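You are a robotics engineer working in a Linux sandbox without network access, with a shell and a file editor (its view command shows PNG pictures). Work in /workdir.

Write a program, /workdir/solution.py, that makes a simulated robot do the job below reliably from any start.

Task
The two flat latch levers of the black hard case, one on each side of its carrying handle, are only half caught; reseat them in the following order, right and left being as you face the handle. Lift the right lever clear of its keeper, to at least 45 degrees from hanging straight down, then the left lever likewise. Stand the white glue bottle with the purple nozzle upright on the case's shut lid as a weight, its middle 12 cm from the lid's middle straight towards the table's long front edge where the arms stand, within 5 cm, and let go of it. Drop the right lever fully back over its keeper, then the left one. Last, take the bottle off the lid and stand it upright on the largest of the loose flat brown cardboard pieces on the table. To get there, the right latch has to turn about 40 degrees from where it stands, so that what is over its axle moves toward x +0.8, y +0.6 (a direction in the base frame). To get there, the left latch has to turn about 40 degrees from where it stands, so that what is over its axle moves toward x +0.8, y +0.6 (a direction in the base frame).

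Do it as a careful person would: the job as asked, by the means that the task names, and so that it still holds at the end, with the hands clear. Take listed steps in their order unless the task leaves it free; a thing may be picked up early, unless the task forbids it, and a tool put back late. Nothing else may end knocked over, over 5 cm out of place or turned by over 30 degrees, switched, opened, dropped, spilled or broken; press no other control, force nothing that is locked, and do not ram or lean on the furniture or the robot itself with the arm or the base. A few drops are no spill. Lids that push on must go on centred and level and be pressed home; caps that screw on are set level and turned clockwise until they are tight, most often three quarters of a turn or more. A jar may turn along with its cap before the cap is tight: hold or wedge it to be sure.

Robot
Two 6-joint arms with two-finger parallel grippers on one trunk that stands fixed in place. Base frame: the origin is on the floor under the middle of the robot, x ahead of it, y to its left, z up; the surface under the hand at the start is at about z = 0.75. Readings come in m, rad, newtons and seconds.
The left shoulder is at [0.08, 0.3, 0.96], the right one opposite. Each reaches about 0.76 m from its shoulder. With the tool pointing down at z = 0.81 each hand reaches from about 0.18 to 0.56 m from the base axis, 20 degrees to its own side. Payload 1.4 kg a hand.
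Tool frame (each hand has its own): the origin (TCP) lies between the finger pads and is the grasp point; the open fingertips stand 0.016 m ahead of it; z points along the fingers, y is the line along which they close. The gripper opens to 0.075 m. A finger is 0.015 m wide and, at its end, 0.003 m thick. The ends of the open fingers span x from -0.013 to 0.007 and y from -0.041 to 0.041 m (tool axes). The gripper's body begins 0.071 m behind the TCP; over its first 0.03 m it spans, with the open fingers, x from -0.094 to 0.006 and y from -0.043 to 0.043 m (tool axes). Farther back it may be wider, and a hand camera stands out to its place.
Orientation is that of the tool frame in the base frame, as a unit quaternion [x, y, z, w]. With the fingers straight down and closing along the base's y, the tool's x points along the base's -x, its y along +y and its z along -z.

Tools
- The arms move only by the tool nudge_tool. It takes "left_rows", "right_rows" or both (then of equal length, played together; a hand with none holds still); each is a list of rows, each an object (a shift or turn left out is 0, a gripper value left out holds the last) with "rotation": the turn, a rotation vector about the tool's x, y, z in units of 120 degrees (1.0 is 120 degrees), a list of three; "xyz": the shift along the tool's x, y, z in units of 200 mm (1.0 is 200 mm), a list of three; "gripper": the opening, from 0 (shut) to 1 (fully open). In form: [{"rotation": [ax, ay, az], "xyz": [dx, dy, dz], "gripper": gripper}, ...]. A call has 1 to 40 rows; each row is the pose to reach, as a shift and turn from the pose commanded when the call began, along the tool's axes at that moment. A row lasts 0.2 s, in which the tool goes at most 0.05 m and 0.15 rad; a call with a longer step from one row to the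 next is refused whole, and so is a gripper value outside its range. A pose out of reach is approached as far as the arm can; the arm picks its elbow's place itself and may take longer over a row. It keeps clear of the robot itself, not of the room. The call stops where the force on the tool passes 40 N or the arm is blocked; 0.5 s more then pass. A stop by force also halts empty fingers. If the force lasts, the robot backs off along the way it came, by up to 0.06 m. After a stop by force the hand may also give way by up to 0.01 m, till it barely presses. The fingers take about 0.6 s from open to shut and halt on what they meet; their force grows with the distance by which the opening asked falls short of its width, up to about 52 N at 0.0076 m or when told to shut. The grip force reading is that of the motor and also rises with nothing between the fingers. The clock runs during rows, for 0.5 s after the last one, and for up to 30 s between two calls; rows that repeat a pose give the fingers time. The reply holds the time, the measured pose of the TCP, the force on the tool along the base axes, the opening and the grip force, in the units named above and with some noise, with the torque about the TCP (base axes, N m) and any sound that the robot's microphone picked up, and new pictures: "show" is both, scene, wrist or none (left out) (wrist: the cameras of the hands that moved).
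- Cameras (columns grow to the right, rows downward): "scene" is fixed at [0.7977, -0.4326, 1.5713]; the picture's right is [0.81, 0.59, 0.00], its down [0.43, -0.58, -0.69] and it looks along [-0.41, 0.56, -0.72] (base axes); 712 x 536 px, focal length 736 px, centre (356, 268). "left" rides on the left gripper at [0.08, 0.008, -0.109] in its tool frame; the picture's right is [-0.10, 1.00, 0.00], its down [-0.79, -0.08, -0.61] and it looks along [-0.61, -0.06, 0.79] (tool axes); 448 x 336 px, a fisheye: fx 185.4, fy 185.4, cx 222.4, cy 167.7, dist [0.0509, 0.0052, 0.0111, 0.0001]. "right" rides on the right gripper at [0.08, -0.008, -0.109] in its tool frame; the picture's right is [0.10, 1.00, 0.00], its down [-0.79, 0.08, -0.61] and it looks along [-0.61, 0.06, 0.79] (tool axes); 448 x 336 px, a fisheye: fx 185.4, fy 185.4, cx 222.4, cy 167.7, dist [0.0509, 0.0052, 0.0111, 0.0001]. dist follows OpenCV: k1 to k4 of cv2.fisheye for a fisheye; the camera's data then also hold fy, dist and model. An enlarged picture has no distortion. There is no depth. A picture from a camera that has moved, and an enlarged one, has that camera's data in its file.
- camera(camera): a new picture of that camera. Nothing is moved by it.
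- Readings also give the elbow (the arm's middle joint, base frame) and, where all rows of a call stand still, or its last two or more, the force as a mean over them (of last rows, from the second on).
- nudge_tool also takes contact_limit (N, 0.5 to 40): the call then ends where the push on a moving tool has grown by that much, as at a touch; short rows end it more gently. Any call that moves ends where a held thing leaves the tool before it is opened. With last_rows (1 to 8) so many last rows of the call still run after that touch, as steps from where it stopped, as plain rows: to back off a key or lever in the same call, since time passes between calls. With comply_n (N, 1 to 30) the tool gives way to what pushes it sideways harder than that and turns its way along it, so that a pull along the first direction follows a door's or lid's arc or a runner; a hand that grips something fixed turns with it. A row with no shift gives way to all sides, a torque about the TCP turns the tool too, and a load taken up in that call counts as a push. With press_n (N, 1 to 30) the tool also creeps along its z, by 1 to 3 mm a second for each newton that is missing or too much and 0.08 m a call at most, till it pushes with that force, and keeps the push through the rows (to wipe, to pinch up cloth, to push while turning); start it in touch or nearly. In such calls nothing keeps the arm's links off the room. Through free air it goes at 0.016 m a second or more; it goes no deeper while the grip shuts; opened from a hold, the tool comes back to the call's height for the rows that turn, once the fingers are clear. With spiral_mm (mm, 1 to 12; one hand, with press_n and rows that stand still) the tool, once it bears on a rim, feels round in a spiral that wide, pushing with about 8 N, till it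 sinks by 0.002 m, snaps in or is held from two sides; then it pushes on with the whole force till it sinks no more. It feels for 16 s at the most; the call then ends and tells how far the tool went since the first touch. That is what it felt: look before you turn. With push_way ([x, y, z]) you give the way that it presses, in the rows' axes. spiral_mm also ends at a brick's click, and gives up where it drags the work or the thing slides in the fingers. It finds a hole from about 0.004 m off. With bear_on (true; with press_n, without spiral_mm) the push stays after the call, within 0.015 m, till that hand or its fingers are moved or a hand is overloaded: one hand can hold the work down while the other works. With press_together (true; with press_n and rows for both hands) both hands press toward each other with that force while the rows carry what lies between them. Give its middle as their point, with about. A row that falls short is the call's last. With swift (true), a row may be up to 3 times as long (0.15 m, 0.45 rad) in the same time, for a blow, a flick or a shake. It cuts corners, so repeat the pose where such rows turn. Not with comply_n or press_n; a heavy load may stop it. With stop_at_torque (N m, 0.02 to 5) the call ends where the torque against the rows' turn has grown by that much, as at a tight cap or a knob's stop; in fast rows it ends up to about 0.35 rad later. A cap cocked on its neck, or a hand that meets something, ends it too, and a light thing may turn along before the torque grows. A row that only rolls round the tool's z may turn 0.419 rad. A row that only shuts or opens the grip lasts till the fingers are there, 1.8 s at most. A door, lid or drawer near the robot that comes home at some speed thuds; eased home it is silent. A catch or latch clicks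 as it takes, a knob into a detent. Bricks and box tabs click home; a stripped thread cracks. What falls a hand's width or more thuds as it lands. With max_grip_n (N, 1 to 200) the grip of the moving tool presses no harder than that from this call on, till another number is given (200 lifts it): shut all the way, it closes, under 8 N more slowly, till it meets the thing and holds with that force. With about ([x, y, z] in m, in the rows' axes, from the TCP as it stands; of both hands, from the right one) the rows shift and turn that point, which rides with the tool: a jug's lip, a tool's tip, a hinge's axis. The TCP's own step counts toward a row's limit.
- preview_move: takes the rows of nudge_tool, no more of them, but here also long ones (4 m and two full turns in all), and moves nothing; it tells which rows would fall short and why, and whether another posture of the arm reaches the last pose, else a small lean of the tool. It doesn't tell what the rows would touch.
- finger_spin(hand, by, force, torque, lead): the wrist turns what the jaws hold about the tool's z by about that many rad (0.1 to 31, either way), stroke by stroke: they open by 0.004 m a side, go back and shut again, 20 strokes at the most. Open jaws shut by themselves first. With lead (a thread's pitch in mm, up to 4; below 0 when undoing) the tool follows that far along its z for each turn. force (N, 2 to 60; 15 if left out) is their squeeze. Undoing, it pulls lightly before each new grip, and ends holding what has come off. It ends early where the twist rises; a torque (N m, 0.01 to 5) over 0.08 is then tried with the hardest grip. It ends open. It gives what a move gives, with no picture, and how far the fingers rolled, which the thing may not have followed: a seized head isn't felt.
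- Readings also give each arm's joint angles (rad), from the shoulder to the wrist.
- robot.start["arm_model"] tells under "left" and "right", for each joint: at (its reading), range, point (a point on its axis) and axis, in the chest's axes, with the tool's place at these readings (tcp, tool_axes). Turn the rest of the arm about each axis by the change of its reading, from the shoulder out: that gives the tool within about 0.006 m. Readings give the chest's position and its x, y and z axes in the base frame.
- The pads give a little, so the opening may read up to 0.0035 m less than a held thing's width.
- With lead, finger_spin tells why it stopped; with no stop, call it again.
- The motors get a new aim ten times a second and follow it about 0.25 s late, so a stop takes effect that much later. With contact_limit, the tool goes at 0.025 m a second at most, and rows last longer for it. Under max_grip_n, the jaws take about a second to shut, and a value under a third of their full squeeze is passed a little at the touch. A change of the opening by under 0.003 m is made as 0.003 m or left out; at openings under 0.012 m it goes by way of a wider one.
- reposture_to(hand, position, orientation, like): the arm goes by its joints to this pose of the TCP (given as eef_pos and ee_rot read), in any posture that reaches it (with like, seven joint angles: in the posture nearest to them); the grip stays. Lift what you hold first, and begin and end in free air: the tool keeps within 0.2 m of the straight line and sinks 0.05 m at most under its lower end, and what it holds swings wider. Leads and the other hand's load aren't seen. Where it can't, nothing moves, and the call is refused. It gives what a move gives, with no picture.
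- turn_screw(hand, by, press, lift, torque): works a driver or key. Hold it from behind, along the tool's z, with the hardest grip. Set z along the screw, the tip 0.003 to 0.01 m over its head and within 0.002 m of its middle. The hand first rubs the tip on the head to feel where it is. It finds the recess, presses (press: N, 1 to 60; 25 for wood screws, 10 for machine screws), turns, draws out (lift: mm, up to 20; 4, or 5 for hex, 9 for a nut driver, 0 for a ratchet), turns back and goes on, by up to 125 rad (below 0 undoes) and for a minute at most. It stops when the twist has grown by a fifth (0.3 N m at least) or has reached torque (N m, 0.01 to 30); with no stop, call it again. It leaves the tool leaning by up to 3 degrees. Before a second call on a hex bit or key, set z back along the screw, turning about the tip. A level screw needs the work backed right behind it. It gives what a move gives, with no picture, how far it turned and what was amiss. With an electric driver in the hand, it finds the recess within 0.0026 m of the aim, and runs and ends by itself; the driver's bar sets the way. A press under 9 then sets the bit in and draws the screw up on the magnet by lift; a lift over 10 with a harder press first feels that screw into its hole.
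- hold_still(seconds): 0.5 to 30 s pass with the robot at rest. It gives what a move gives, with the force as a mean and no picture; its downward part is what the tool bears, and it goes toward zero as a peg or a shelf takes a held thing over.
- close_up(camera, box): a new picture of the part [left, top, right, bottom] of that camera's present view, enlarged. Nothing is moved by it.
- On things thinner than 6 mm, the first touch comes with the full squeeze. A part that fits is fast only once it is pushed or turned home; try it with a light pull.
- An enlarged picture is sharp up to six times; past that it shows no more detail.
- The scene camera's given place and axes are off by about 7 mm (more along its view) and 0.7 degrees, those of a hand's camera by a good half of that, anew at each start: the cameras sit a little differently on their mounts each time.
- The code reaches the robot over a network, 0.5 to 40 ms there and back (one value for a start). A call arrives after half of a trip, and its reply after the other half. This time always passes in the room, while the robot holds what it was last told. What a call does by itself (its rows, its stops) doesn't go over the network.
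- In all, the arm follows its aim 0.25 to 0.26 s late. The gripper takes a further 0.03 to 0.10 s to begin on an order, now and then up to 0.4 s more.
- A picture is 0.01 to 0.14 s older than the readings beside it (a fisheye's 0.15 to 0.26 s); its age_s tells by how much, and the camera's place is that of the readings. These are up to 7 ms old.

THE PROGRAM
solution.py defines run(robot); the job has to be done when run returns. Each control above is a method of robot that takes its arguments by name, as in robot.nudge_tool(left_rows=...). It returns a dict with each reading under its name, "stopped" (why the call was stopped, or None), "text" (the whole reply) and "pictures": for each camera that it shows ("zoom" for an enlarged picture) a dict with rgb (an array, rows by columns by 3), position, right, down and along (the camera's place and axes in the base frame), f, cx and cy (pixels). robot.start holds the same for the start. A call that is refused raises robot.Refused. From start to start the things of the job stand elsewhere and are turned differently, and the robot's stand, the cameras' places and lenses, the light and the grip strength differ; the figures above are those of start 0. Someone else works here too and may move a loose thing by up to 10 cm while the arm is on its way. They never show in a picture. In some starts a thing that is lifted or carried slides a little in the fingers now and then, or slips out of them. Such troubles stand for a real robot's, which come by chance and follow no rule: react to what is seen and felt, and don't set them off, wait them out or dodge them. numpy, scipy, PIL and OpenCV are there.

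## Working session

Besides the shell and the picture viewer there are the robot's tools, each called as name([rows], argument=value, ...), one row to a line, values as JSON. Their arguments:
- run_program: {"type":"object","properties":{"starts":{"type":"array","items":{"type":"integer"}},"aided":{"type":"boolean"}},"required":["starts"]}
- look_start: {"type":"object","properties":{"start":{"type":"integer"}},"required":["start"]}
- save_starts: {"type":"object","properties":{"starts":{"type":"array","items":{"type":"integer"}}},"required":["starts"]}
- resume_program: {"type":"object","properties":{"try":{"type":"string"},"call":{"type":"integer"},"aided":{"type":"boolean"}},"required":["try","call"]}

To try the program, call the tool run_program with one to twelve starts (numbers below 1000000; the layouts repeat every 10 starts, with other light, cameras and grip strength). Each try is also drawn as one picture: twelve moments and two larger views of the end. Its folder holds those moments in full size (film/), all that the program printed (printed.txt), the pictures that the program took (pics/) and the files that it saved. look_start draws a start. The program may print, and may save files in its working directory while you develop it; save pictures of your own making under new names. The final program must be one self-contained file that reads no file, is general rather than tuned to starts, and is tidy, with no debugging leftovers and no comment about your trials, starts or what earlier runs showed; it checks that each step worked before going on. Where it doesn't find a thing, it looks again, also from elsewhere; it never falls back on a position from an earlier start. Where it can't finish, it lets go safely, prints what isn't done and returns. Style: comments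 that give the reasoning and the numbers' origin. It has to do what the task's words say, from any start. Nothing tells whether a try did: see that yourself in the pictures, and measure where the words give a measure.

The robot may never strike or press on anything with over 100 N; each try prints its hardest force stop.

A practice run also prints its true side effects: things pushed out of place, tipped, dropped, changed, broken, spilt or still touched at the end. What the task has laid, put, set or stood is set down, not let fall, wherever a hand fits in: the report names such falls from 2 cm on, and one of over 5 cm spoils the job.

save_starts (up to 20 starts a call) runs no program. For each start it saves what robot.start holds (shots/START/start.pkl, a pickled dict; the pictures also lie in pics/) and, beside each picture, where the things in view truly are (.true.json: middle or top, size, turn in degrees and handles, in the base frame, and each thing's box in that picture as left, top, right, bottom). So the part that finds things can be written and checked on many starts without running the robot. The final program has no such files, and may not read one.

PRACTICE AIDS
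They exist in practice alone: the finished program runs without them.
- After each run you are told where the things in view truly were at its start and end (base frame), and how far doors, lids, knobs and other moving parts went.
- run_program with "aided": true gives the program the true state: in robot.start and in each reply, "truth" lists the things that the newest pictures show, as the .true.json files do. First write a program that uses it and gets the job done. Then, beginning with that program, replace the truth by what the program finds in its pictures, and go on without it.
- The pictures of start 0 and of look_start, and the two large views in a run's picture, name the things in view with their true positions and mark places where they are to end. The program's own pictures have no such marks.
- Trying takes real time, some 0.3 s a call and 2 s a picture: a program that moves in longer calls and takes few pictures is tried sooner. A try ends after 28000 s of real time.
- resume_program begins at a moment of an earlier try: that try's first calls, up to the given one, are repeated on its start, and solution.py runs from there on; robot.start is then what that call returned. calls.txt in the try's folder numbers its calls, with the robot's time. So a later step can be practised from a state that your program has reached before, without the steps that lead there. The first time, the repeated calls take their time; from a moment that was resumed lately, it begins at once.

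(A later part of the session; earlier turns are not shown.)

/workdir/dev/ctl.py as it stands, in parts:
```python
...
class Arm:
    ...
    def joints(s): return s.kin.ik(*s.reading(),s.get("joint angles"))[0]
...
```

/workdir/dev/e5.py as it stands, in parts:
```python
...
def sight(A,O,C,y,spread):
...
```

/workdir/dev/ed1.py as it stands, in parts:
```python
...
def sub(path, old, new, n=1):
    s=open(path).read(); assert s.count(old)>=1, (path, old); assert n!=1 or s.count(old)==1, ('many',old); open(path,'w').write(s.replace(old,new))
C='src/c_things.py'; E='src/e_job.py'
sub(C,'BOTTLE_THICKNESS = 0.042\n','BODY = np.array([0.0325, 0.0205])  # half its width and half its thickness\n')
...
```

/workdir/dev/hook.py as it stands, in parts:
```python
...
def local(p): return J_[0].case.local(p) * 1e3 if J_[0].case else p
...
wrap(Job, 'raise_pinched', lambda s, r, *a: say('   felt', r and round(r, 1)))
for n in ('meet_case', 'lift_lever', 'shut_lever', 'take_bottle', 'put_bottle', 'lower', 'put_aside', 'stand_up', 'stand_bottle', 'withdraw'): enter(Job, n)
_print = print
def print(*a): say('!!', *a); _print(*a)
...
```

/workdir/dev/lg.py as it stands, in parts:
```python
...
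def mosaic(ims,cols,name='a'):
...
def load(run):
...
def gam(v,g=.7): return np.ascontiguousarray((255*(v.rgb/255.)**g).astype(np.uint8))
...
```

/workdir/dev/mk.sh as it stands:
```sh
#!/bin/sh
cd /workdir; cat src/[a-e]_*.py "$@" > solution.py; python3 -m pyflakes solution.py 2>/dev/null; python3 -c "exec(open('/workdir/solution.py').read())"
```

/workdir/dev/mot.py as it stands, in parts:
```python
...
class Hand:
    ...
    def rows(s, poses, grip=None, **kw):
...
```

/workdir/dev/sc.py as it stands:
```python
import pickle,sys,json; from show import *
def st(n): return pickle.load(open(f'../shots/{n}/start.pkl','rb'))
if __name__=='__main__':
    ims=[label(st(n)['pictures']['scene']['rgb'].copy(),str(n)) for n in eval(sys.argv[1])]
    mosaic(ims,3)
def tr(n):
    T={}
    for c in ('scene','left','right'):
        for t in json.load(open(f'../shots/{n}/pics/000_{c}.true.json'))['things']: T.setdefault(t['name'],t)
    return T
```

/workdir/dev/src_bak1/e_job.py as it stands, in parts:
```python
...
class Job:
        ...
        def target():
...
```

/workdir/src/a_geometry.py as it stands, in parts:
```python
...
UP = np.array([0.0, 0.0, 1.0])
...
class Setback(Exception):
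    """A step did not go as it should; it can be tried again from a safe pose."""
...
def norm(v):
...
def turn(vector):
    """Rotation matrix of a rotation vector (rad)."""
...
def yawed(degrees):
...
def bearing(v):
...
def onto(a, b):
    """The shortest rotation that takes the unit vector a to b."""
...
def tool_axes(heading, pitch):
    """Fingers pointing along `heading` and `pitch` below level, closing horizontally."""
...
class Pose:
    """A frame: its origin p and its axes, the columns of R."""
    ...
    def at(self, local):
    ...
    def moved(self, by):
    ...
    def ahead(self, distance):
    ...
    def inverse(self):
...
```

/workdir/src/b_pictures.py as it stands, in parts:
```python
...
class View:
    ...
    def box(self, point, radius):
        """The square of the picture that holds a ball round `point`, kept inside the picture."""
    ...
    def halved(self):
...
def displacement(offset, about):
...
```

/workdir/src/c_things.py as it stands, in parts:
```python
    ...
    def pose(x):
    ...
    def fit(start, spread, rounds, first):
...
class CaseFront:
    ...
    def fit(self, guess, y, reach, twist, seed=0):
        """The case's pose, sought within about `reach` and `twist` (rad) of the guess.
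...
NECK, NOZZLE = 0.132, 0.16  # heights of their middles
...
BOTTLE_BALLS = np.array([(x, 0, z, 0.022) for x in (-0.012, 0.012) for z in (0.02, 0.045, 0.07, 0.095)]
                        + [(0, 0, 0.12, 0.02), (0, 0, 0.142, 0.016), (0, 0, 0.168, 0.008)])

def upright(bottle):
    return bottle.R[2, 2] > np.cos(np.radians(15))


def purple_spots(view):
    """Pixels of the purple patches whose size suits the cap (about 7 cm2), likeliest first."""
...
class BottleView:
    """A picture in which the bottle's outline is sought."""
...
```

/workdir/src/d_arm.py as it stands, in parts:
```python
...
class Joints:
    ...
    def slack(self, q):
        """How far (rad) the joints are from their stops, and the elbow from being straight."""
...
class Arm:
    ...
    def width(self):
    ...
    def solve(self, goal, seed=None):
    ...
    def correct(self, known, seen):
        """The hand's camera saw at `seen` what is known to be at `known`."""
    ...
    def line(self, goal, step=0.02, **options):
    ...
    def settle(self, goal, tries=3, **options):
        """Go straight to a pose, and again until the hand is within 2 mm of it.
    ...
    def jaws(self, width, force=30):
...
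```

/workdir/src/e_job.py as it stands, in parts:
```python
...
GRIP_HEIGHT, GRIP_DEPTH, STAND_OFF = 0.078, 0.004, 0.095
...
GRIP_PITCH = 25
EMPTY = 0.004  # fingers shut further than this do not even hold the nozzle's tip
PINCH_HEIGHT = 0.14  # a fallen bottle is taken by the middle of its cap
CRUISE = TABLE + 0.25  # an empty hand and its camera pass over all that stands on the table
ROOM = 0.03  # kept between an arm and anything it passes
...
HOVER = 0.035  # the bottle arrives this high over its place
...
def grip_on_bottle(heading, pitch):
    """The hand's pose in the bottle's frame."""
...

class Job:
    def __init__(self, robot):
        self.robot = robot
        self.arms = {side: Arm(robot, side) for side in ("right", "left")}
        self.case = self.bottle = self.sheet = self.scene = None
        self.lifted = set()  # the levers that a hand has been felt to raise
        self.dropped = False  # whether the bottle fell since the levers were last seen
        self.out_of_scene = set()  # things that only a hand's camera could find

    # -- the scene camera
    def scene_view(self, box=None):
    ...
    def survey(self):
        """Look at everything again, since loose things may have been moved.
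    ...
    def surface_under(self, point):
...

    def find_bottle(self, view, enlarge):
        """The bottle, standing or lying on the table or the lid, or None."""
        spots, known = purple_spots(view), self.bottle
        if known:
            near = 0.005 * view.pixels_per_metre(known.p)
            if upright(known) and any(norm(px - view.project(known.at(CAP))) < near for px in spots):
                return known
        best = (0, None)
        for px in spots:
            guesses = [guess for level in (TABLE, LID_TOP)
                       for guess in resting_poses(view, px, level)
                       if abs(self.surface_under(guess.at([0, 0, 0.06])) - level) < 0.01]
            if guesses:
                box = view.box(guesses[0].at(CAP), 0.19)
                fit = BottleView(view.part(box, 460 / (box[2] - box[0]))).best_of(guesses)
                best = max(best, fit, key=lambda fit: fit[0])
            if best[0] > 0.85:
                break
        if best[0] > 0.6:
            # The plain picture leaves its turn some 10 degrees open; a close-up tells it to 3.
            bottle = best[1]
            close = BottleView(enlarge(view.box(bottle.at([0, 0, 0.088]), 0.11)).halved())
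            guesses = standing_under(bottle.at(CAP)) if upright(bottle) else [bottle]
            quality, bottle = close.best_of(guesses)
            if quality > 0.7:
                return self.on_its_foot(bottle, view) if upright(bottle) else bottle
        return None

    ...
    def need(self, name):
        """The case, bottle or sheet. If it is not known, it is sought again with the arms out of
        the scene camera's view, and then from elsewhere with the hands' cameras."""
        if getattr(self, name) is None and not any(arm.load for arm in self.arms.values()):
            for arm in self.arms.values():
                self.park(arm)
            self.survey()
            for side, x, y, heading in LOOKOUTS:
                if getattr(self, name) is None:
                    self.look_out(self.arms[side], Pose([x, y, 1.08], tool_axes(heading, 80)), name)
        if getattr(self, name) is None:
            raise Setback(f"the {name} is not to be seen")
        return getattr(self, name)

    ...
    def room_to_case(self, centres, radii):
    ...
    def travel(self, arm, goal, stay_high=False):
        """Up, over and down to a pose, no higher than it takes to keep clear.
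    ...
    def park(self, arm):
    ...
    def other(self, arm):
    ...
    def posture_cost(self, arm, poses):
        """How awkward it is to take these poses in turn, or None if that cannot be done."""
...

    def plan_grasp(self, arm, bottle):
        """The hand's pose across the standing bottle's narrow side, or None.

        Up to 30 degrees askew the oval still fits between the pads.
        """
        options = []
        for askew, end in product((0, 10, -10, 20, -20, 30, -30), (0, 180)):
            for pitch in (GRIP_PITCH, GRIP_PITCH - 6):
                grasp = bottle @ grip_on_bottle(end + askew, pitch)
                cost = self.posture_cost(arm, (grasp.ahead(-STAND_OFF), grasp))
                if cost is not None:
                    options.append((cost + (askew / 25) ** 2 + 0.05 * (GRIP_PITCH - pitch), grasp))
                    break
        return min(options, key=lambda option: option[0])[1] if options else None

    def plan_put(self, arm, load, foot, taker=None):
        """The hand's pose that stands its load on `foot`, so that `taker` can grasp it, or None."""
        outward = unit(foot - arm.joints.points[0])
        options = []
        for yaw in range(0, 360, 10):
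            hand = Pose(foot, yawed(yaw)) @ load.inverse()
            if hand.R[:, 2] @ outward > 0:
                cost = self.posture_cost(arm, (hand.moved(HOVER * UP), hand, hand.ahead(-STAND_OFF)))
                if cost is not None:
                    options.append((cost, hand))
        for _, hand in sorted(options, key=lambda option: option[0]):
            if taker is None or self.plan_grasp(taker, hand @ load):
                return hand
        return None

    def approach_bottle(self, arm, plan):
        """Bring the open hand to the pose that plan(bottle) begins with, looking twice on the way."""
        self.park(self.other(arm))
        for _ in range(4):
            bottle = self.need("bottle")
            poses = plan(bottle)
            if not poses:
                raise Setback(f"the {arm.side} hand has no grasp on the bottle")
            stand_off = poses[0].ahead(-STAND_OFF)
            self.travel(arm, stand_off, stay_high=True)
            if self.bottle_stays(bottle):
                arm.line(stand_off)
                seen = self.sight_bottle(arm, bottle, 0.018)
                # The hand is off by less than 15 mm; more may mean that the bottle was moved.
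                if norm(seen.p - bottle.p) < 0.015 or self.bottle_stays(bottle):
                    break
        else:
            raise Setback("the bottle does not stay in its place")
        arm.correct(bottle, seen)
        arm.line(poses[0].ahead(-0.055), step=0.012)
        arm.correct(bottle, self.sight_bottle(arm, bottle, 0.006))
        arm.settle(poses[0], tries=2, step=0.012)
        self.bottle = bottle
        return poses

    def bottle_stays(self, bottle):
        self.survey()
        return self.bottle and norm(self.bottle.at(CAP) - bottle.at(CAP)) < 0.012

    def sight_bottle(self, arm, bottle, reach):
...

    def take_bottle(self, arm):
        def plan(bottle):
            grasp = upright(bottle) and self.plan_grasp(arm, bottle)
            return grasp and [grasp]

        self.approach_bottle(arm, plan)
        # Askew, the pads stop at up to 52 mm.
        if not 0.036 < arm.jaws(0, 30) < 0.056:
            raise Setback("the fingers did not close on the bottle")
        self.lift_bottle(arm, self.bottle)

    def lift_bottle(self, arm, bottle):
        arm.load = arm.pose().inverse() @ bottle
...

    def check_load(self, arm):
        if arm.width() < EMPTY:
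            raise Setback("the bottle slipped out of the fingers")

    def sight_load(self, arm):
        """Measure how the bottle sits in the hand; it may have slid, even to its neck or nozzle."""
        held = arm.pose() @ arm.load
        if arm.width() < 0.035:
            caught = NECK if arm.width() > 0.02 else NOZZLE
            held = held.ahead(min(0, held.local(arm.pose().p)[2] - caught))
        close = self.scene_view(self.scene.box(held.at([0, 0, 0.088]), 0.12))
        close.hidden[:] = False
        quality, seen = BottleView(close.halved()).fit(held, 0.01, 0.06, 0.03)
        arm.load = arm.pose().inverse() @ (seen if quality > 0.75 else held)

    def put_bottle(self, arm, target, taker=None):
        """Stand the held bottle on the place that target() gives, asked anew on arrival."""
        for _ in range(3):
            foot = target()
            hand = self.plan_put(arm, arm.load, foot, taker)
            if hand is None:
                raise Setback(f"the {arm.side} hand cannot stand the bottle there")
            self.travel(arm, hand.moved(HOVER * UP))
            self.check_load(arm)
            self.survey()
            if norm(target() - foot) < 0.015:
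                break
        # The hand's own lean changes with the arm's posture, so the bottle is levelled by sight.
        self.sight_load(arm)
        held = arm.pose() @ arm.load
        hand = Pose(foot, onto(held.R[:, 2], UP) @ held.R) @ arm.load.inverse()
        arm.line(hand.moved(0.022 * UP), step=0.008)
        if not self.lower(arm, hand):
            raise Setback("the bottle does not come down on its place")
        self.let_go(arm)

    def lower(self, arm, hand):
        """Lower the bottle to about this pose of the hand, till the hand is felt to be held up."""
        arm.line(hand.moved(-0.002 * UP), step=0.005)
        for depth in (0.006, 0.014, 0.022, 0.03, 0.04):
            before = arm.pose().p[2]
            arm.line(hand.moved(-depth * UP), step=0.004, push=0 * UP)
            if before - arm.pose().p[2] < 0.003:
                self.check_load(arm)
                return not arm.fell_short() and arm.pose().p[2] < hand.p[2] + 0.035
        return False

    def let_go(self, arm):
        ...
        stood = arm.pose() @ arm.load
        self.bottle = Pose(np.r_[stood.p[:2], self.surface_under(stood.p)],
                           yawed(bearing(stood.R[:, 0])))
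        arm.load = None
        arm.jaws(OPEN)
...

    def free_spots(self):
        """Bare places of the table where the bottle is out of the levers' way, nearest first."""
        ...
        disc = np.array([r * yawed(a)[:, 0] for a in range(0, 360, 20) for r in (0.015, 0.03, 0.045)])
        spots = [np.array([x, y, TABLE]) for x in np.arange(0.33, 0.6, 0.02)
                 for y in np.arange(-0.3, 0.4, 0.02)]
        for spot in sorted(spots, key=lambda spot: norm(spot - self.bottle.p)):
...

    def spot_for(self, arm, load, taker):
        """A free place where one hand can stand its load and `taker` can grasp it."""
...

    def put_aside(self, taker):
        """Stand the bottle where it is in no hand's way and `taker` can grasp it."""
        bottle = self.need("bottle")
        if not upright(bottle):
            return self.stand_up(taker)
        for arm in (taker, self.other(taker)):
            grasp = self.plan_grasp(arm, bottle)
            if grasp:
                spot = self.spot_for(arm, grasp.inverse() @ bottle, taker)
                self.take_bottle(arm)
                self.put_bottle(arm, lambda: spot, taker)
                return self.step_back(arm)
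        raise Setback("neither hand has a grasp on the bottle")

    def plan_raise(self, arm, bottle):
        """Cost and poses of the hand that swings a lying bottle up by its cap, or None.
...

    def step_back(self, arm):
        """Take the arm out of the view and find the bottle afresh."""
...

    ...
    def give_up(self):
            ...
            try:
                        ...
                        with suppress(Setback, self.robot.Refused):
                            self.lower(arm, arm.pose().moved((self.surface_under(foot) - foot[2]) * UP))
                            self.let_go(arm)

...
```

View /workdir/runs/021_start6/film.png

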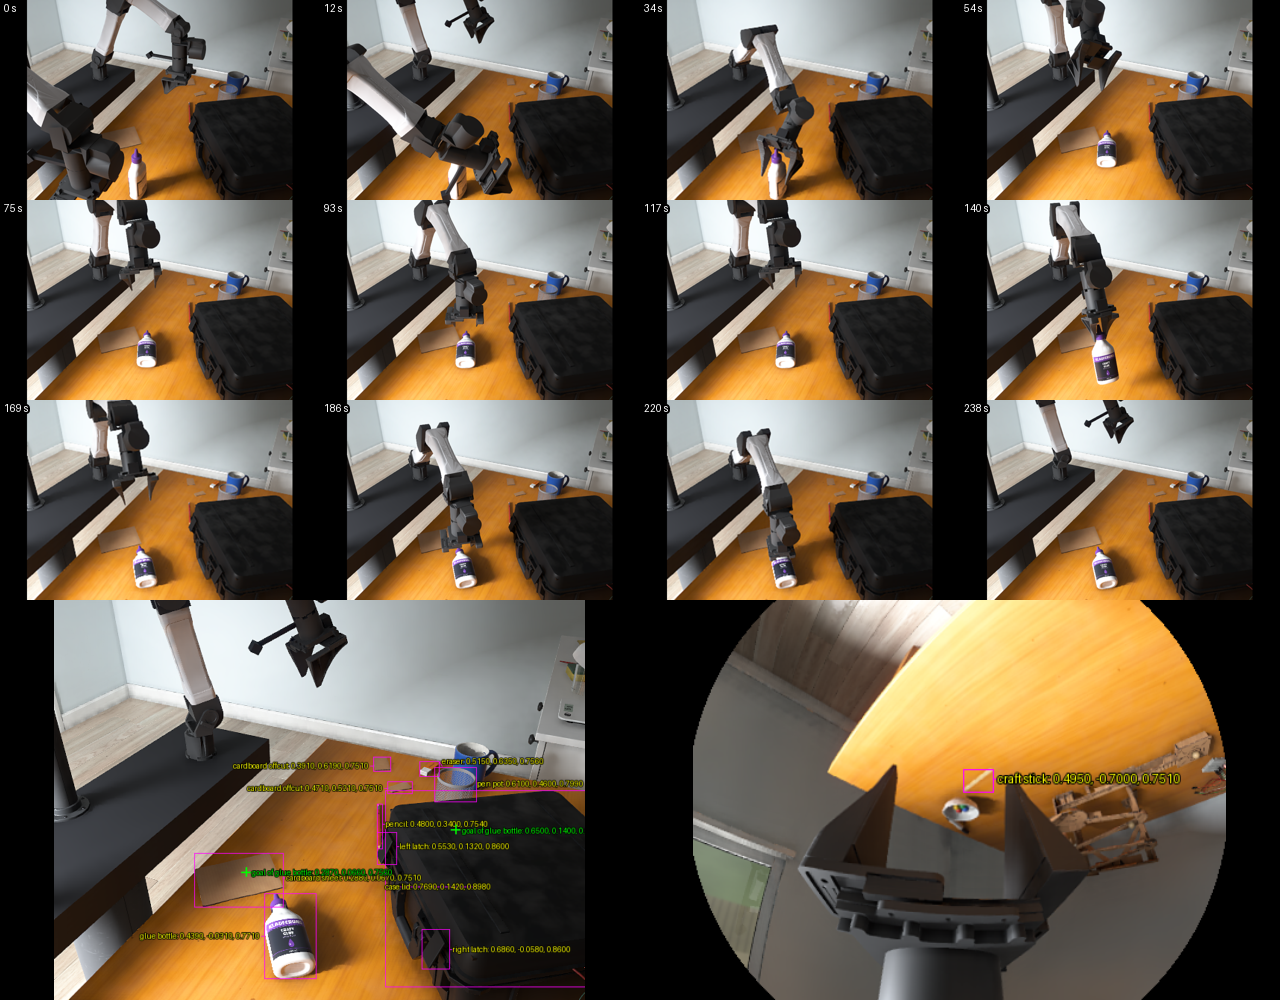

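```bash
cd /workdir; sed -n '110,$p' runs/021_start6/trace.txt | grep -v "best_of\|survey" | cut -c1-200 | head -80; grep -n "" runs/021_start6/calls.txt | sed -n 42,44p | cut -c1-700; cd dev; python3 - <<'EOF'
from lg import *
L=load('021_start2'); v=L[11]['v']; print(purple_spots(v)); im=cv2.resize(gam(v)[150:330,280:520],None,fx=2,fy=2)
L=load('021_start6'); ims=[im]+[gam(L[i]['v'])[::-1,::-1] for i in (15,16)]
mosaic(ims,3)
EOF
```

```text
  l #61 t 126.0 p [374.  89. 775.] nose [-161.1  200.2    9.1] lag [ 1.1 -2.3  4.1] F [-2.6, 1.7, 2.2] w 0.075 0.1  
      TRUTH [19.6, 19.6, 0.4] [0.408, 0.051, 0.771] 26.0 90 [0.288, 0.067, 0.751] [0.769, 0.142, 0.898]
  l #62 t 129.5 p [373.  91. 774.] nose [-160.3  202.4    7.5] lag [ 0.4 -0.2  2.5] F [-2.4, 1.0, 1.3] w 0.0311 4.4  
      TRUTH [19.6, 19.6, 0.4] [0.463, -0.065, 0.846] 16.0 25 [0.288, 0.067, 0.751] [0.769, 0.142, 0.898]
  l #63 t 134.9 p [438. -48. 888.] nose [-190.1   44.1  124.9] lag [ -8.3  11.9 -11.6] F [-6.4, 5.6, -3.4] w 0.0292 8.1  
      TRUTH [19.6, 19.6, 0.4] [0.463, -0.066, 0.846] 17.0 24 [0.288, 0.067, 0.751] [0.769, 0.142, 0.898]
  l #64 t 136.1 p [438. -48. 888.] nose [-190.5   43.7  125.2] lag [ -8.4  11.4 -11.3] F [-4.2, 5.0, -3.1] w 0.0289 29.3  
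      TRUTH [19.6, 19.6, 0.4] [0.459, -0.062, 0.87] 17.0 23 [0.288, 0.067, 0.751] [0.769, 0.142, 0.898]
  l #65 t 137.5 p [436. -44. 914.] nose [-189.9   48.7  150.7] lag [ -7.1   8.8 -25.1] F [0.5, -0.6, -4.7] w 0.0289 29.4  
>> put_bottle left left t 137.5 call 65
      TRUTH [19.6, 19.6, 0.4] [0.473, -0.084, 0.88] 41.0 24 [0.288, 0.067, 0.751] [0.769, 0.142, 0.898]
  l #66 t 140.2 p [439. -74. 923.] nose [-200.2   22.8  159.7] lag [ -7.4   8.9 -12. ] F [-0.6, 0.5, -2.2] w 0.0289 29.0  
   [26] bottle 0.63 [14.2 -4.5 -4.6] lean [-5.2 -0.8]
      TRUTH [19.6, 19.6, 0.4] [0.471, -0.083, 0.866] 41.0 24 [0.288, 0.067, 0.751] [0.769, 0.142, 0.898]
  l #69 t 141.9 p [438. -72. 909.] nose [-200.9   25.   145.6] lag [ -7.3   8.1 -13.5] F [2.5, -1.7, -1.0] w 0.0289 29.0  
>> lower left t 141.9 call 69
      TRUTH [19.6, 19.6, 0.4] [0.47, -0.082, 0.838] 41.0 24 [0.288, 0.067, 0.751] [0.769, 0.142, 0.898]
  l #70 t 143.5 p [438. -72. 881.] nose [-200.6   25.5  117.9] lag [ -7.4   8.2 -11.4] F [3.4, -3.6, -1.8] w 0.0289 29.5  
      TRUTH [19.6, 19.6, 0.4] [0.47, -0.082, 0.837] 41.0 23 [0.288, 0.067, 0.751] [0.769, 0.142, 0.898]
  l #71 t 144.4 p [437. -72. 880.] nose [-201.5   26.1  116.7] lag [-3.4  3.7 -0.2] F [-2.7, 2.8, 0.3] w 0.0289 28.5  
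  l #72 t 145.2 p [437. -71. 880.] nose [-201.1   26.4  116.9] lag [0.2 0.5 0.2] F [-1.0, -0.1, -1.1] w 0.0289 29.6  
      TRUTH [19.6, 19.6, 0.4] [0.438, -0.026, 0.771] 35.0 90 [0.288, 0.067, 0.751] [0.769, 0.142, 0.898]
  l #73 t 146.1 p [437. -71. 880.] nose [-201.1   26.4  116.8] lag [0.2 0.5 0.1] F [-1.9, 1.4, -0.6] w 0.075 0.1  
  l #74 t 148.3 p [405. -43. 965.] nose [-210.5   67.4  201.3] lag [ 1.5  1.7 -7.9] F [1.6, 0.0, -1.9] w 0.075 0.1  
  l #75 t 154.3 p [ 228.  487. 1002.] nose [-40.9 612.8 237.4] lag [1.8 0.6 0.7] F [1.7, 1.0, 0.6] w 0.075 0.0  
>> take_bottle left t 154.3 call 77
!!   setback the left hand has no grasp on the bottle
>> withdraw t 154.3 call 77
>> put_aside left t 154.3 call 79
>> stand_up left t 154.3 call 79
  l #80 t 169.5 p [395.   5. 996.] nose [-191.6  113.6  231.8] lag [0.7 1.8 2.7] F [-7.0, 4.8, -3.3] w 0.075 0.0  
  l #83 t 174.5 p [395.   5. 871.] nose [-192.2  119.4  105.4] lag [ 0.4 -0.3  2.6] F [-1.5, 2.0, 0.3] w 0.075 0.1  
   [33] bottle 0.97 [-1.   0.1 -1.7] lean [-33.3  46.6]
   [33] bottle 0.97 [-0.3 -1.7 -2.4] lean [-33.5  46.5]
   bias left [-11.9 -15.8   2.5] [-1.3  0.1 -0.8]
  l #85 t 176.6 p [396.   5. 833.] nose [-192.3  118.6   66.7] lag [ 1.8 -2.3  7.7] F [2.2, 0.4, 1.2] w 0.075 0.0  
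   [34] bottle 0.95 [ 2.7 -2.5 -0.4] lean [-33.9  46.2]
   [34] bottle 0.97 [ 0.7 -0.8 -1.5] lean [-33.8  46.2]
   bias left [-13.4 -14.1   0.9] [-1.3  0.2 -0.6]
  l #87 t 178.9 p [396.   5. 777.] nose [-192.3  118.7   10.8] lag [ 2.8 -2.5  6.8] F [1.5, -0.8, 1.5] w 0.075 0.1  
      TRUTH [19.6, 19.6, 0.4] [0.437, -0.028, 0.771] 37.0 90 [0.288, 0.067, 0.751] [0.769, 0.142, 0.898]
  l #88 t 182.2 p [394.   7. 773.] nose [-192.4  122.     7.3] lag [1.  0.  3.3] F [-1.0, 1.2, 1.7] w 0.0354 7.0  
!!   setback the fingers did not close on the bottle's cap
>> withdraw t 182.2 call 88
      TRUTH [19.6, 19.6, 0.4] [0.437, -0.028, 0.771] 36.0 90 [0.288, 0.067, 0.751] [0.769, 0.142, 0.898]
  l #89 t 183.5 p [393.   8. 775.] nose [-192.5  123.5    8.8] lag [-0.9  1.1  1.5] F [3.1, -2.9, -0.4] w 0.0314 5.0  
  l #90 t 184.4 p [393.   9. 775.] nose [-192.3  123.7    8.6] lag [-0.9  1.3  1.3] F [-0.1, -0.3, 0.1] w 0.0514 0.1  
  l #91 t 185.4 p [393.   9. 814.] nose [-192.2  124.3   48.3] lag [-2.5  2.6 -6.9] F [-0.4, 0.3, -2.7] w 0.0514 0.1  
  l #92 t 186.3 p [393.   9. 814.] nose [-192.1  124.1   48.2] lag [-2.3  2.5 -7. ] F [1.8, -2.0, -1.5] w 0.075 0.0  
  l #95 t 195.8 p [ 228.  486. 1002.] nose [-41.2 612.6 237.6] lag [ 2.9 -0.2  0.3] F [1.8, 1.1, 1.6] w 0.075 0.1  
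>> put_aside left t 195.8 call 97
>> stand_up left t 195.8 call 97
  l #98 t 207.6 p [392.   1. 999.] nose [-196.1  111.8  235. ] lag [0.2 0.1 5.9] F [1.2, -0.9, 1.8] w 0.075 0.0  
  l #101 t 212.5 p [393.   2. 873.] nose [-196.1  118.7  106.8] lag [-0.3 -0.8  4. ] F [-0.5, 0.7, -0.7] w 0.075 0.2  
   [41] bottle 0.97 [-1.3  1.7 -1.8] lean [-34.4  45.8]
   [41] bottle 0.96 [ 0.3 -0.9 -1.7] lean [-34.3  45.9]
   bias left [-12.3 -15.4   4.2] [-1.3  0.3 -0.7]
  l #103 t 214.8 p [393.   3. 830.] nose [-196.   118.7   64.4] lag [ 1.2 -1.9  5.6] F [-6.0, 4.6, 0.9] w 0.075 0.1  
   [42] bottle 0.95 [ 4.3 -1.3  4.1] lean [-35.1  45.3]
   [42] bottle 0.97 [ 1.  -1.3 -2.7] lean [-34.9  45.5]
   bias left [-14.3 -13.8  -1.9] [-1.3  0.3 -0.1]
  l #105 t 216.9 p [393.   3. 776.] nose [-195.3  118.3   10.3] lag [ 1.9 -3.2  6.3] F [0.9, -1.6, 2.0] w 0.075 0.1  
      TRUTH [19.6, 19.6, 0.4] [0.436, -0.029, 0.771] 37.0 90 [0.288, 0.067, 0.751] [0.769, 0.142, 0.898]
  l #106 t 220.4 p [392.   6. 773.] nose [-194.9  121.9    7.4] lag [ 0.2 -0.3  3.4] F [2.1, -0.3, 2.0] w 0.0324 8.6  
      TRUTH [19.6, 19.6, 0.4] [0.437, -0.031, 0.775] 37.0 87 [0.288, 0.067, 0.751] [0.769, 0.142, 0.898]
  l #107 t 221.8 p [394.   2. 791.] nose [-195.9  116.3   25.5] lag [0. 0. 0.] F [0.1, -0.1, -0.4] w 0.0293 10.2 stopped in row 3 (left hand): the held thing left the tool; the commanded pose is now t
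!!   setback stopped in row 3 (left hand): the held thing left the tool
>> withdraw t 221.8 call 107
  l #108 t 222.5 p [394.   2. 791.] nose [-195.9  116.3   25.5] lag [ 0. -0. -0.] F [0.2, -0.7, -0.7] w 0.0294 10.3  
      TRUTH [19.6, 19.6, 0.4] [0.439, -0.031, 0.771] 38.0 90 [0.288, 0.067, 0.751] [0.769, 0.142, 0.898]
  l #109 t 223.5 p [393.   2. 792.] nose [-195.8  116.7   25.6] lag [-0.1  0.3  0.1] F [-1.6, 1.5, -0.3] w 0.0494 0.0  
  l #110 t 224.4 p [392.   4. 831.] nose [-195.9  119.3   65.1] lag [-2.1  1.5 -7.2] F [-0.6, -0.3, -1.9] w 0.0494 0.0  
  l #111 t 225.3 p [392.   4. 834.] nose [-196.1  119.2   68. ] lag [-2.1  1.3 -4.2] F [-1.2, 0.5, -1.9] w 0.075 0.0  
  l #114 t 234.7 p [224. 488. 997.] nose [-43.4 615.6 232.9] lag [ 0.3  0.8 -1.5] F [2.2, 1.7, 2.0] w 0.075 0.0  
42:42 88.2 s nudge_tool
43:43 89.3 s nudge_tool
44:44 90.0 s nudge_tool
[array([414.8, 301.6])]
```

View /workdir/view/a.png

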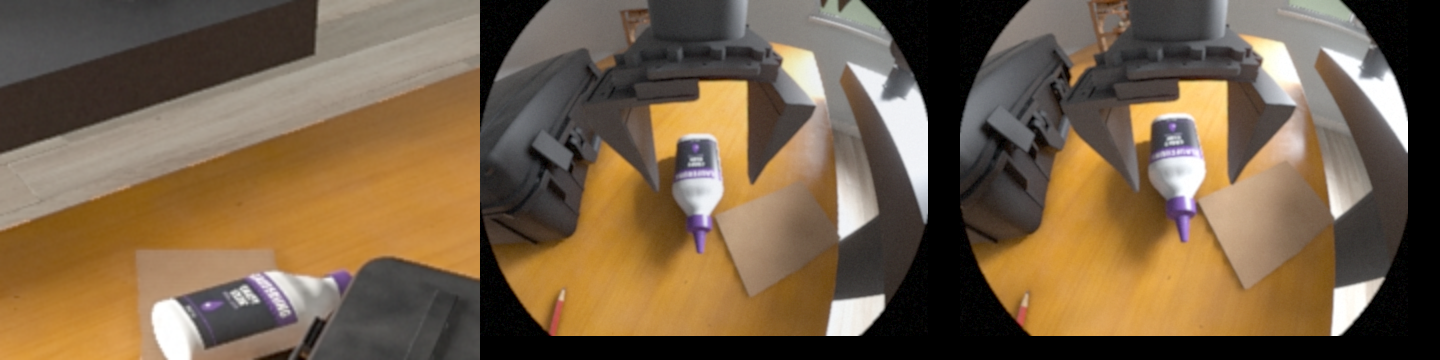

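```bash
cd /workdir/dev; cat > t19.py <<'EOF'
from lg import *
from sc import st,tr
class Rb: pass
rb=Rb(); rb.start=st(0); J=Job(rb); J.case=Pose([.6285,.0435,.75],yawed(35))
print(J.arms['left'].joints.range.T.round(2).tolist())
flat=np.array([[0,0,1],[1,0,0],[0,1,0]],float)
def grip(bottle,pitch,roll,spin=0):
    ax=bottle.R[:,2]; R=turn(ax*np.radians(spin))@tool_axes(bearing(-ax),pitch)@yawed(roll)
    return Pose(bottle.at([0,0,.144])-R@[-.003,0,.004],R)
b=Pose([.4,0,.771],flat)
for pitch in (45,60,75,90,105):
  for roll in (0,180):
    load=grip(b,pitch,roll).inverse()@b; rows=[]
    for x in (.33,.39,.45,.51):
        rows.append(''.join('.lrb'[sum(k*bool(J.plan_put(J.arms[s],load,np.array([x,y,.75]))) for k,s in ((1,'left'),(2,'right')))] for y in np.arange(-.24,.25,.06)))
    print(pitch,roll,rows)
a=J.arms['left']
for p,pitch in (([.36,.3,1.08],80),([.36,.3,1.03],80),([.36,.3,1.08],65),([.36,.3,1.1],60),([.36,.1,1.08],65),([.3,.3,1.08],70)):
    q,m=a.solve(Pose(p,tool_axes(bearing(np.array(p)-a.joints.points[0]),pitch))); print(p,pitch,m,a.joints.slack(q))
EOF
python3 t19.py
```

```text
[[-2.58, -1.54, 0.0, 0.03, -1.54, 0.03, -2.06], [3.02, 2.06, 0.0, 3.05, 1.54, 3.11, 2.06]]
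45 0 ['rbbbbbbbl', 'rrbbbblll', 'rrrbbllll', 'rrrrlb..l']
45 180 ['bbbbbbbbb', 'bbbbbbbbb', 'rbbbbbbbl', 'rrbbbb..l']
60 0 ['rrbbbbbll', 'rrrrbblll', 'rrrbbblll', 'rrrrbl..l']
60 180 ['bbbbbbbbb', 'bbbbbbbbb', 'bbbbbbbbb', 'bbbbbb..l']
75 0 ['rrrrbllll', 'rrrr.llll', 'rrr...lll', 'rr......l']
75 180 ['lbbbbbbbr', 'bbbbbbbbb', 'bbbbbbbbb', 'bbbbbb..l']
90 0 ['.........', '.........', '.........', '.........']
90 180 ['lll...rrr', 'lll...rrr', 'llllbrrrr', 'llbbbb...']
105 0 ['.........', '.........', '.........', '.........']
105 180 ['.........', '.........', '.........', '.........']
[0.36, 0.3, 1.08] 80 0.016871666016589723 0.0
[0.36, 0.3, 1.03] 80 6.0263879377831935e-05 0.16944005661024808
[0.36, 0.3, 1.08] 65 9.267326508413196e-05 0.2647946365006557
[0.36, 0.3, 1.1] 60 3.994114349462316e-06 0.286900535129178
[0.36, 0.1, 1.08] 65 6.625131526984315e-06 0.24921223149483573
[0.3, 0.3, 1.08] 70 4.190746346391541e-06 0.1380105439649082
```

```bash
cd /workdir/dev; cat > t20.py <<'EOF'
from lg import *
from sc import st,tr
class Rb: pass
rb=Rb(); rb.start=st(0); J=Job(rb); J.case=Pose([.6285,.0435,.75],yawed(35))
flat=np.array([[0,0,1],[1,0,0],[0,1,0]],float)
def grip(bottle,pitch,roll,spin=0):
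    ax=bottle.R[:,2]; R=turn(ax*np.radians(spin))@tool_axes(bearing(-ax),pitch)@yawed(roll)
    return Pose(bottle.at([0,0,.144])-R@[-.003,0,.004],R)
OPT=[(p,180) for p in (75,60,90,45)]+[(p,0) for p in (45,60,75)]
def ok(a,b):
    for spin in (0,12,-12):
        for p,r in OPT:
            g=grip(b,p,r,spin)
            if J.posture_cost(a,(g.ahead(-STAND_OFF),g.ahead(-.017))) is not None: return True
print('yaw',list(range(0,360,30)))
for x,y in ((.47,-.12),(.47,0),(.38,.0),(.33,.1),(.4,.18),(.5,-.2),(.3,-.1),(.52,0),(.45,.1)):
    row='';row2=''
    for yaw in range(0,360,30):
        R=yawed(yaw)@flat; b=Pose(np.array([x,y,.771])-R[:,2]*.07,R)
        if J.room_to_case(b.at(BOTTLE_BALLS[:,:3]),BOTTLE_BALLS[:,3])<-.005 : row+='  x';row2+='  x'; continue
        row+='%3s'%(''.join(s[0] for s,a in J.arms.items() if ok(a,b)) or '.')
        row2+='%3s'%(''.join(s[0] for s,a in J.arms.items() if J.plan_raise(a,b)) or '.')
    print('%5.2f %5.2f'%(x,y),row,'   |',row2)
EOF
python3 t20.py
```

```text
yaw [0, 30, 60, 90, 120, 150, 180, 210, 240, 270, 300, 330]
 0.47 -0.12   .  .  l rl rl rl rl rl  r  r  r  r    |   r  r  r rl rl rl rl  r  r  r  .  r
 0.47  0.00   .  .  .  l rl rl rl rl rl  r  r  r    |  rl  r  r rl  l rl rl  r  r  r  l rl
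 0.38  0.00  rl  l  l rl rl rl  . rl rl rl  r  r    |  rl rl rl rl  l rl rl rl  r rl rl rl
 0.33  0.10  rl  l  l  l rl  .  .  l rl rl rl rl    |  rl rl rl rl rl  l rl rl rl rl rl  l
 0.40  0.18   .  .  l  l  l  l rl rl rl rl rl  .    |   l  l  l  l  l  .  l  . rl rl  l  l
 0.50 -0.20   .  .  r rl rl rl rl  r  r  r  r  r    |   r  r  r  .  r  r  r  r  r  r  r  r
 0.30 -0.10  rl rl rl rl rl  .  .  . rl  r  r  r    |  rl  r rl rl rl rl rl  r rl rl rl rl
 0.52  0.00   .  .  .  .  . rl rl rl rl  r  r  .    |   r  .  .  r  l rl  .  .  .  .  .  r
 0.45  0.10   .  .  .  l  l rl rl rl rl rl  r  .    |   .  .  .  .  l  .  .  .  .  .  .  .
```

```bash
cd /workdir; cat > dev/ed2.py <<'EOF'
exec(open('dev/ed1.py').read().split("C='src")[0])
C='src/c_things.py'; E='src/e_job.py'
def cut(path,a,b,new):
    s=open(path).read(); i=s.index(a); j=s.index(b,i); open(path,'w').write(s[:i]+new+s[j:])
sub(E,'Pose([x, y, 1.08], tool_axes(heading, 80))','Pose([x, y, 1.06], tool_axes(heading, 68))')
sub(E,'PINCH_HEIGHT = 0.14  # a fallen bottle is taken by the middle of its cap\n','')
sub(E,'''class Job:
''','''def grip_on_cap(bottle, dip, roll, lean):
    """The hand's pose on a lying bottle's cap, its fingers at the angle `dip` to the bottle.

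    The pads, whose middle is 3 mm off the TCP, sit 2 mm over the cap's middle to miss the
    shoulders, and the fingertips stay 8 mm off the table.
    """
    axis = bottle.R[:, 2]
    R = turn(axis * np.radians(lean)) @ tool_axes(bearing(-axis), dip) @ yawed(roll)
    return Pose(bottle.at([0, 0, 0.144]) - R @ [-0.003, 0, 0.004], R)


class Job:
''')
cut(E,'    def plan_grasp(self','    def plan_put(self','''    def plan_grasp(self, arm, bottle):
        """The hand's best pose to take the bottle, or None.

        A standing bottle is taken across its narrow side; up to 30 degrees askew the oval still
        fits between the pads. A lying one is taken by its cap, at a dip that leaves the hand
        level or pointing down once the bottle is upright, best with the camera underneath.
        """
        if upright(bottle):
            options = [((askew / 25) ** 2 + 0.05 * less, 0,
                        bottle @ grip_on_bottle(end + askew, GRIP_PITCH - less))
                       for askew, end, less in product(range(-30, 31, 10), (0, 180), (0, 6))]
        else:
            # The fingertips have to come near the table, so the check of room stops short of it.
            options = [(abs(dip - 68) / 40 + abs(lean) / 25 + (roll == 0), 0.017,
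                        grip_on_cap(bottle, dip, roll, lean))
                       for dip, roll, lean in product((45, 60, 75, 88), (0, 180), (0, 12, -12))
                       if roll or dip < 80]
        best = (np.inf, None)
        for price, short, grasp in sorted(options, key=lambda option: option[0]):
            if price < best[0]:
                cost = self.posture_cost(arm, (grasp.ahead(-STAND_OFF), grasp.ahead(-short)))
                if cost is not None and price + cost < best[0]:
                    best = (price + cost, grasp)
        return best[1]

''')
cut(E,'    def approach_bottle(self','    def bottle_stays','''    def approach_bottle(self, arm):
        """Bring the open hand round the bottle, looking at it twice on the way."""
        self.park(self.other(arm))
        for _ in range(4):
            bottle = self.need("bottle")
            grasp = self.plan_grasp(arm, bottle)
            if grasp is None:
                raise Setback(f"the {arm.side} hand has no grasp on the bottle")
            self.travel(arm, grasp.ahead(-STAND_OFF), stay_high=True)
            if self.bottle_stays(bottle):
                arm.line(grasp.ahead(-STAND_OFF))
                seen = self.sight_bottle(arm, bottle, 0.018)
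                # The hand is off by less than 15 mm; more may mean that the bottle was moved.
                if norm(seen.p - bottle.p) < 0.015 or self.bottle_stays(bottle):
                    break
        else:
            raise Setback("the bottle does not stay in its place")
        arm.correct(bottle, seen)
        arm.line(grasp.ahead(-0.055), step=0.012)
        arm.correct(bottle, self.sight_bottle(arm, bottle, 0.006))
        arm.settle(grasp, tries=2, step=0.012)
        self.bottle = bottle

''')
cut(E,'    def take_bottle(self','    def check_load','''    def take_bottle(self, arm):
        self.approach_bottle(arm)
        # Askew on the body, the pads stop at up to 52 mm. The cap is 29 mm wide, and it takes a
        # hard grip to hold the bottle level by it.
        force, least, most = (30, 0.036, 0.056) if upright(self.bottle) else (50, 0.022, 0.034)
        if not least < arm.jaws(0, force) < most:
            raise Setback("the fingers did not close on the bottle")
        arm.load = arm.pose().inverse() @ self.bottle
        arm.line(arm.pose().moved(0.03 * UP), step=0.008)
        self.check_load(arm)

''')
cut(E,'    def sight_load(self','    def lower(self','''    def sight_load(self, arm):
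        """Measure how the bottle sits in the hand, and give its pose.

        It may have slid, even to its neck or nozzle, or swung between the pads.
        """
        hand = arm.pose()
        held = hand @ arm.load
        if arm.width() < 0.035:
            caught = NECK if arm.width() > 0.02 else NOZZLE
            held = held.ahead(min(0, held.local(hand.p)[2] - caught))
        close = self.scene_view(self.scene.box(held.at([0, 0, 0.088]), 0.12))
        close.hidden[:] = False
        close, best = BottleView(close.halved()), (0.75, held)
        for swing in (0, 0.15, -0.15, 0.3, -0.3, 0.45, -0.45):
            if best[0] < 0.85:
                guess = displacement(np.r_[0, 0, 0, swing * hand.R[:, 1]], hand.p) @ held
                best = max(best, close.fit(guess, 0.01, 0.06, 0.03), key=lambda fit: fit[0])
        arm.load = hand.inverse() @ best[1]
        return best[1]

    def put_bottle(self, arm, target, taker=None):
        """Stand the held bottle on the place that target() gives, asked anew on arrival."""
        for _ in range(4):
            foot = target()
            hand = self.plan_put(arm, arm.load, foot, taker)
            if hand is None:
                raise Setback(f"the {arm.side} hand cannot stand the bottle there")
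            self.travel(arm, hand.moved(HOVER * UP))
            self.check_load(arm)
            self.survey()
            held = self.sight_load(arm)
            if upright(held) and norm(target() - foot) < 0.015:
                break
        # The hand's own lean changes with the arm's posture, so the bottle is levelled by sight.
        hand = Pose(foot, onto(held.R[:, 2], UP) @ held.R) @ arm.load.inverse()
        arm.line(hand.moved(0.022 * UP), step=0.008)
        if not self.lower(arm, hand):
            raise Setback("the bottle does not come down on its place")
        self.let_go(arm)

''')
cut(E,'    def spot_for(self','    def step_back','''    def put_aside(self, taker):
        """Stand the bottle, also a fallen one, where it is in no way and `taker` can grasp it."""
        bottle = self.need("bottle")
        for arm in (taker, self.other(taker)):
            grasp = self.plan_grasp(arm, bottle)
            for spot in self.free_spots() if grasp else []:
                if self.plan_put(arm, grasp.inverse() @ bottle, spot, taker):
                    self.take_bottle(arm)
                    self.put_bottle(arm, lambda: spot, taker)
                    return self.step_back(arm)
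        raise Setback("neither hand can move the bottle from where it is")

''')
sub(E,'''np.arange(0.33, 0.6, 0.02)
                 for y in np.arange(-0.3, 0.4, 0.02)]''','''np.arange(0.33, 0.6, 0.025)
                 for y in np.arange(-0.3, 0.4, 0.025)]''')
EOF
python3 dev/ed2.py; sed -i "s/'stand_up', //" dev/hook.py; dev/mk.sh dev/hook.py dev/drop.py; sed -n '/def withdraw/,/def give_up/p' src/e_job.py
```

```text
    def withdraw(self):
        """After a setback: stand a held bottle back, draw both hands away and look afresh."""
        for arm in self.arms.values():
            if arm.load and arm.jaws(0, 30) > EMPTY:
                self.sight_load(arm)
                origin = self.bottle.p
                self.put_bottle(arm, lambda: origin)
            elif norm(arm.reading().p - arm.rest.p) > 0.03:
                if arm.load:
                    arm.load, self.bottle, self.dropped = None, None, True
                # Shut fingers may be beside a lever or the bottle, so they leave before they open.
                arm.line(arm.pose().ahead(-0.05) if arm.width() < EMPTY else arm.pose())
                arm.jaws(min(arm.width() + 0.02, OPEN))
                arm.line(arm.pose().ahead(-0.04))
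                arm.jaws(OPEN)
                self.survey()
            self.park(arm)
        self.out_of_scene.clear()
        self.survey()

    def give_up(self):
```

```bash
cd /workdir; cat > dev/ed3.py <<'EOF'
exec(open('dev/ed1.py').read().split("C='src")[0])
C='src/c_things.py'; E='src/e_job.py'
sub(C,'''def upright(bottle):
    return bottle.R[2, 2] > np.cos(np.radians(15))''','''def upright(bottle, within=15):
    return bottle.R[2, 2] > np.cos(np.radians(within))''')
sub(E,'if upright(held) and norm','if upright(held, 10) and norm')
sub(E,'origin = self.bottle.p\n','origin = self.set_on_surface(self.bottle.p)\n')
sub(E,'''        self.bottle = Pose(np.r_[stood.p[:2], self.surface_under(stood.p)],
                           yawed(bearing(stood.R[:, 0])))
''','''        self.bottle = Pose(self.set_on_surface(stood.p), yawed(bearing(stood.R[:, 0])))
''')
sub(E,'''    def find_bottle(self''','''    def set_on_surface(self, point):
        return np.r_[point[:2], self.surface_under(point)]

    def find_bottle(self''')
sub(E,'''self.lower(arm, arm.pose().moved((self.surface_under(foot) - foot[2]) * UP))''','''self.lower(arm, arm.pose().moved(self.set_on_surface(foot) - foot))''')
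EOF
python3 dev/ed3.py; dev/mk.sh dev/hook.py dev/drop.py
```

```text
(no output)
```

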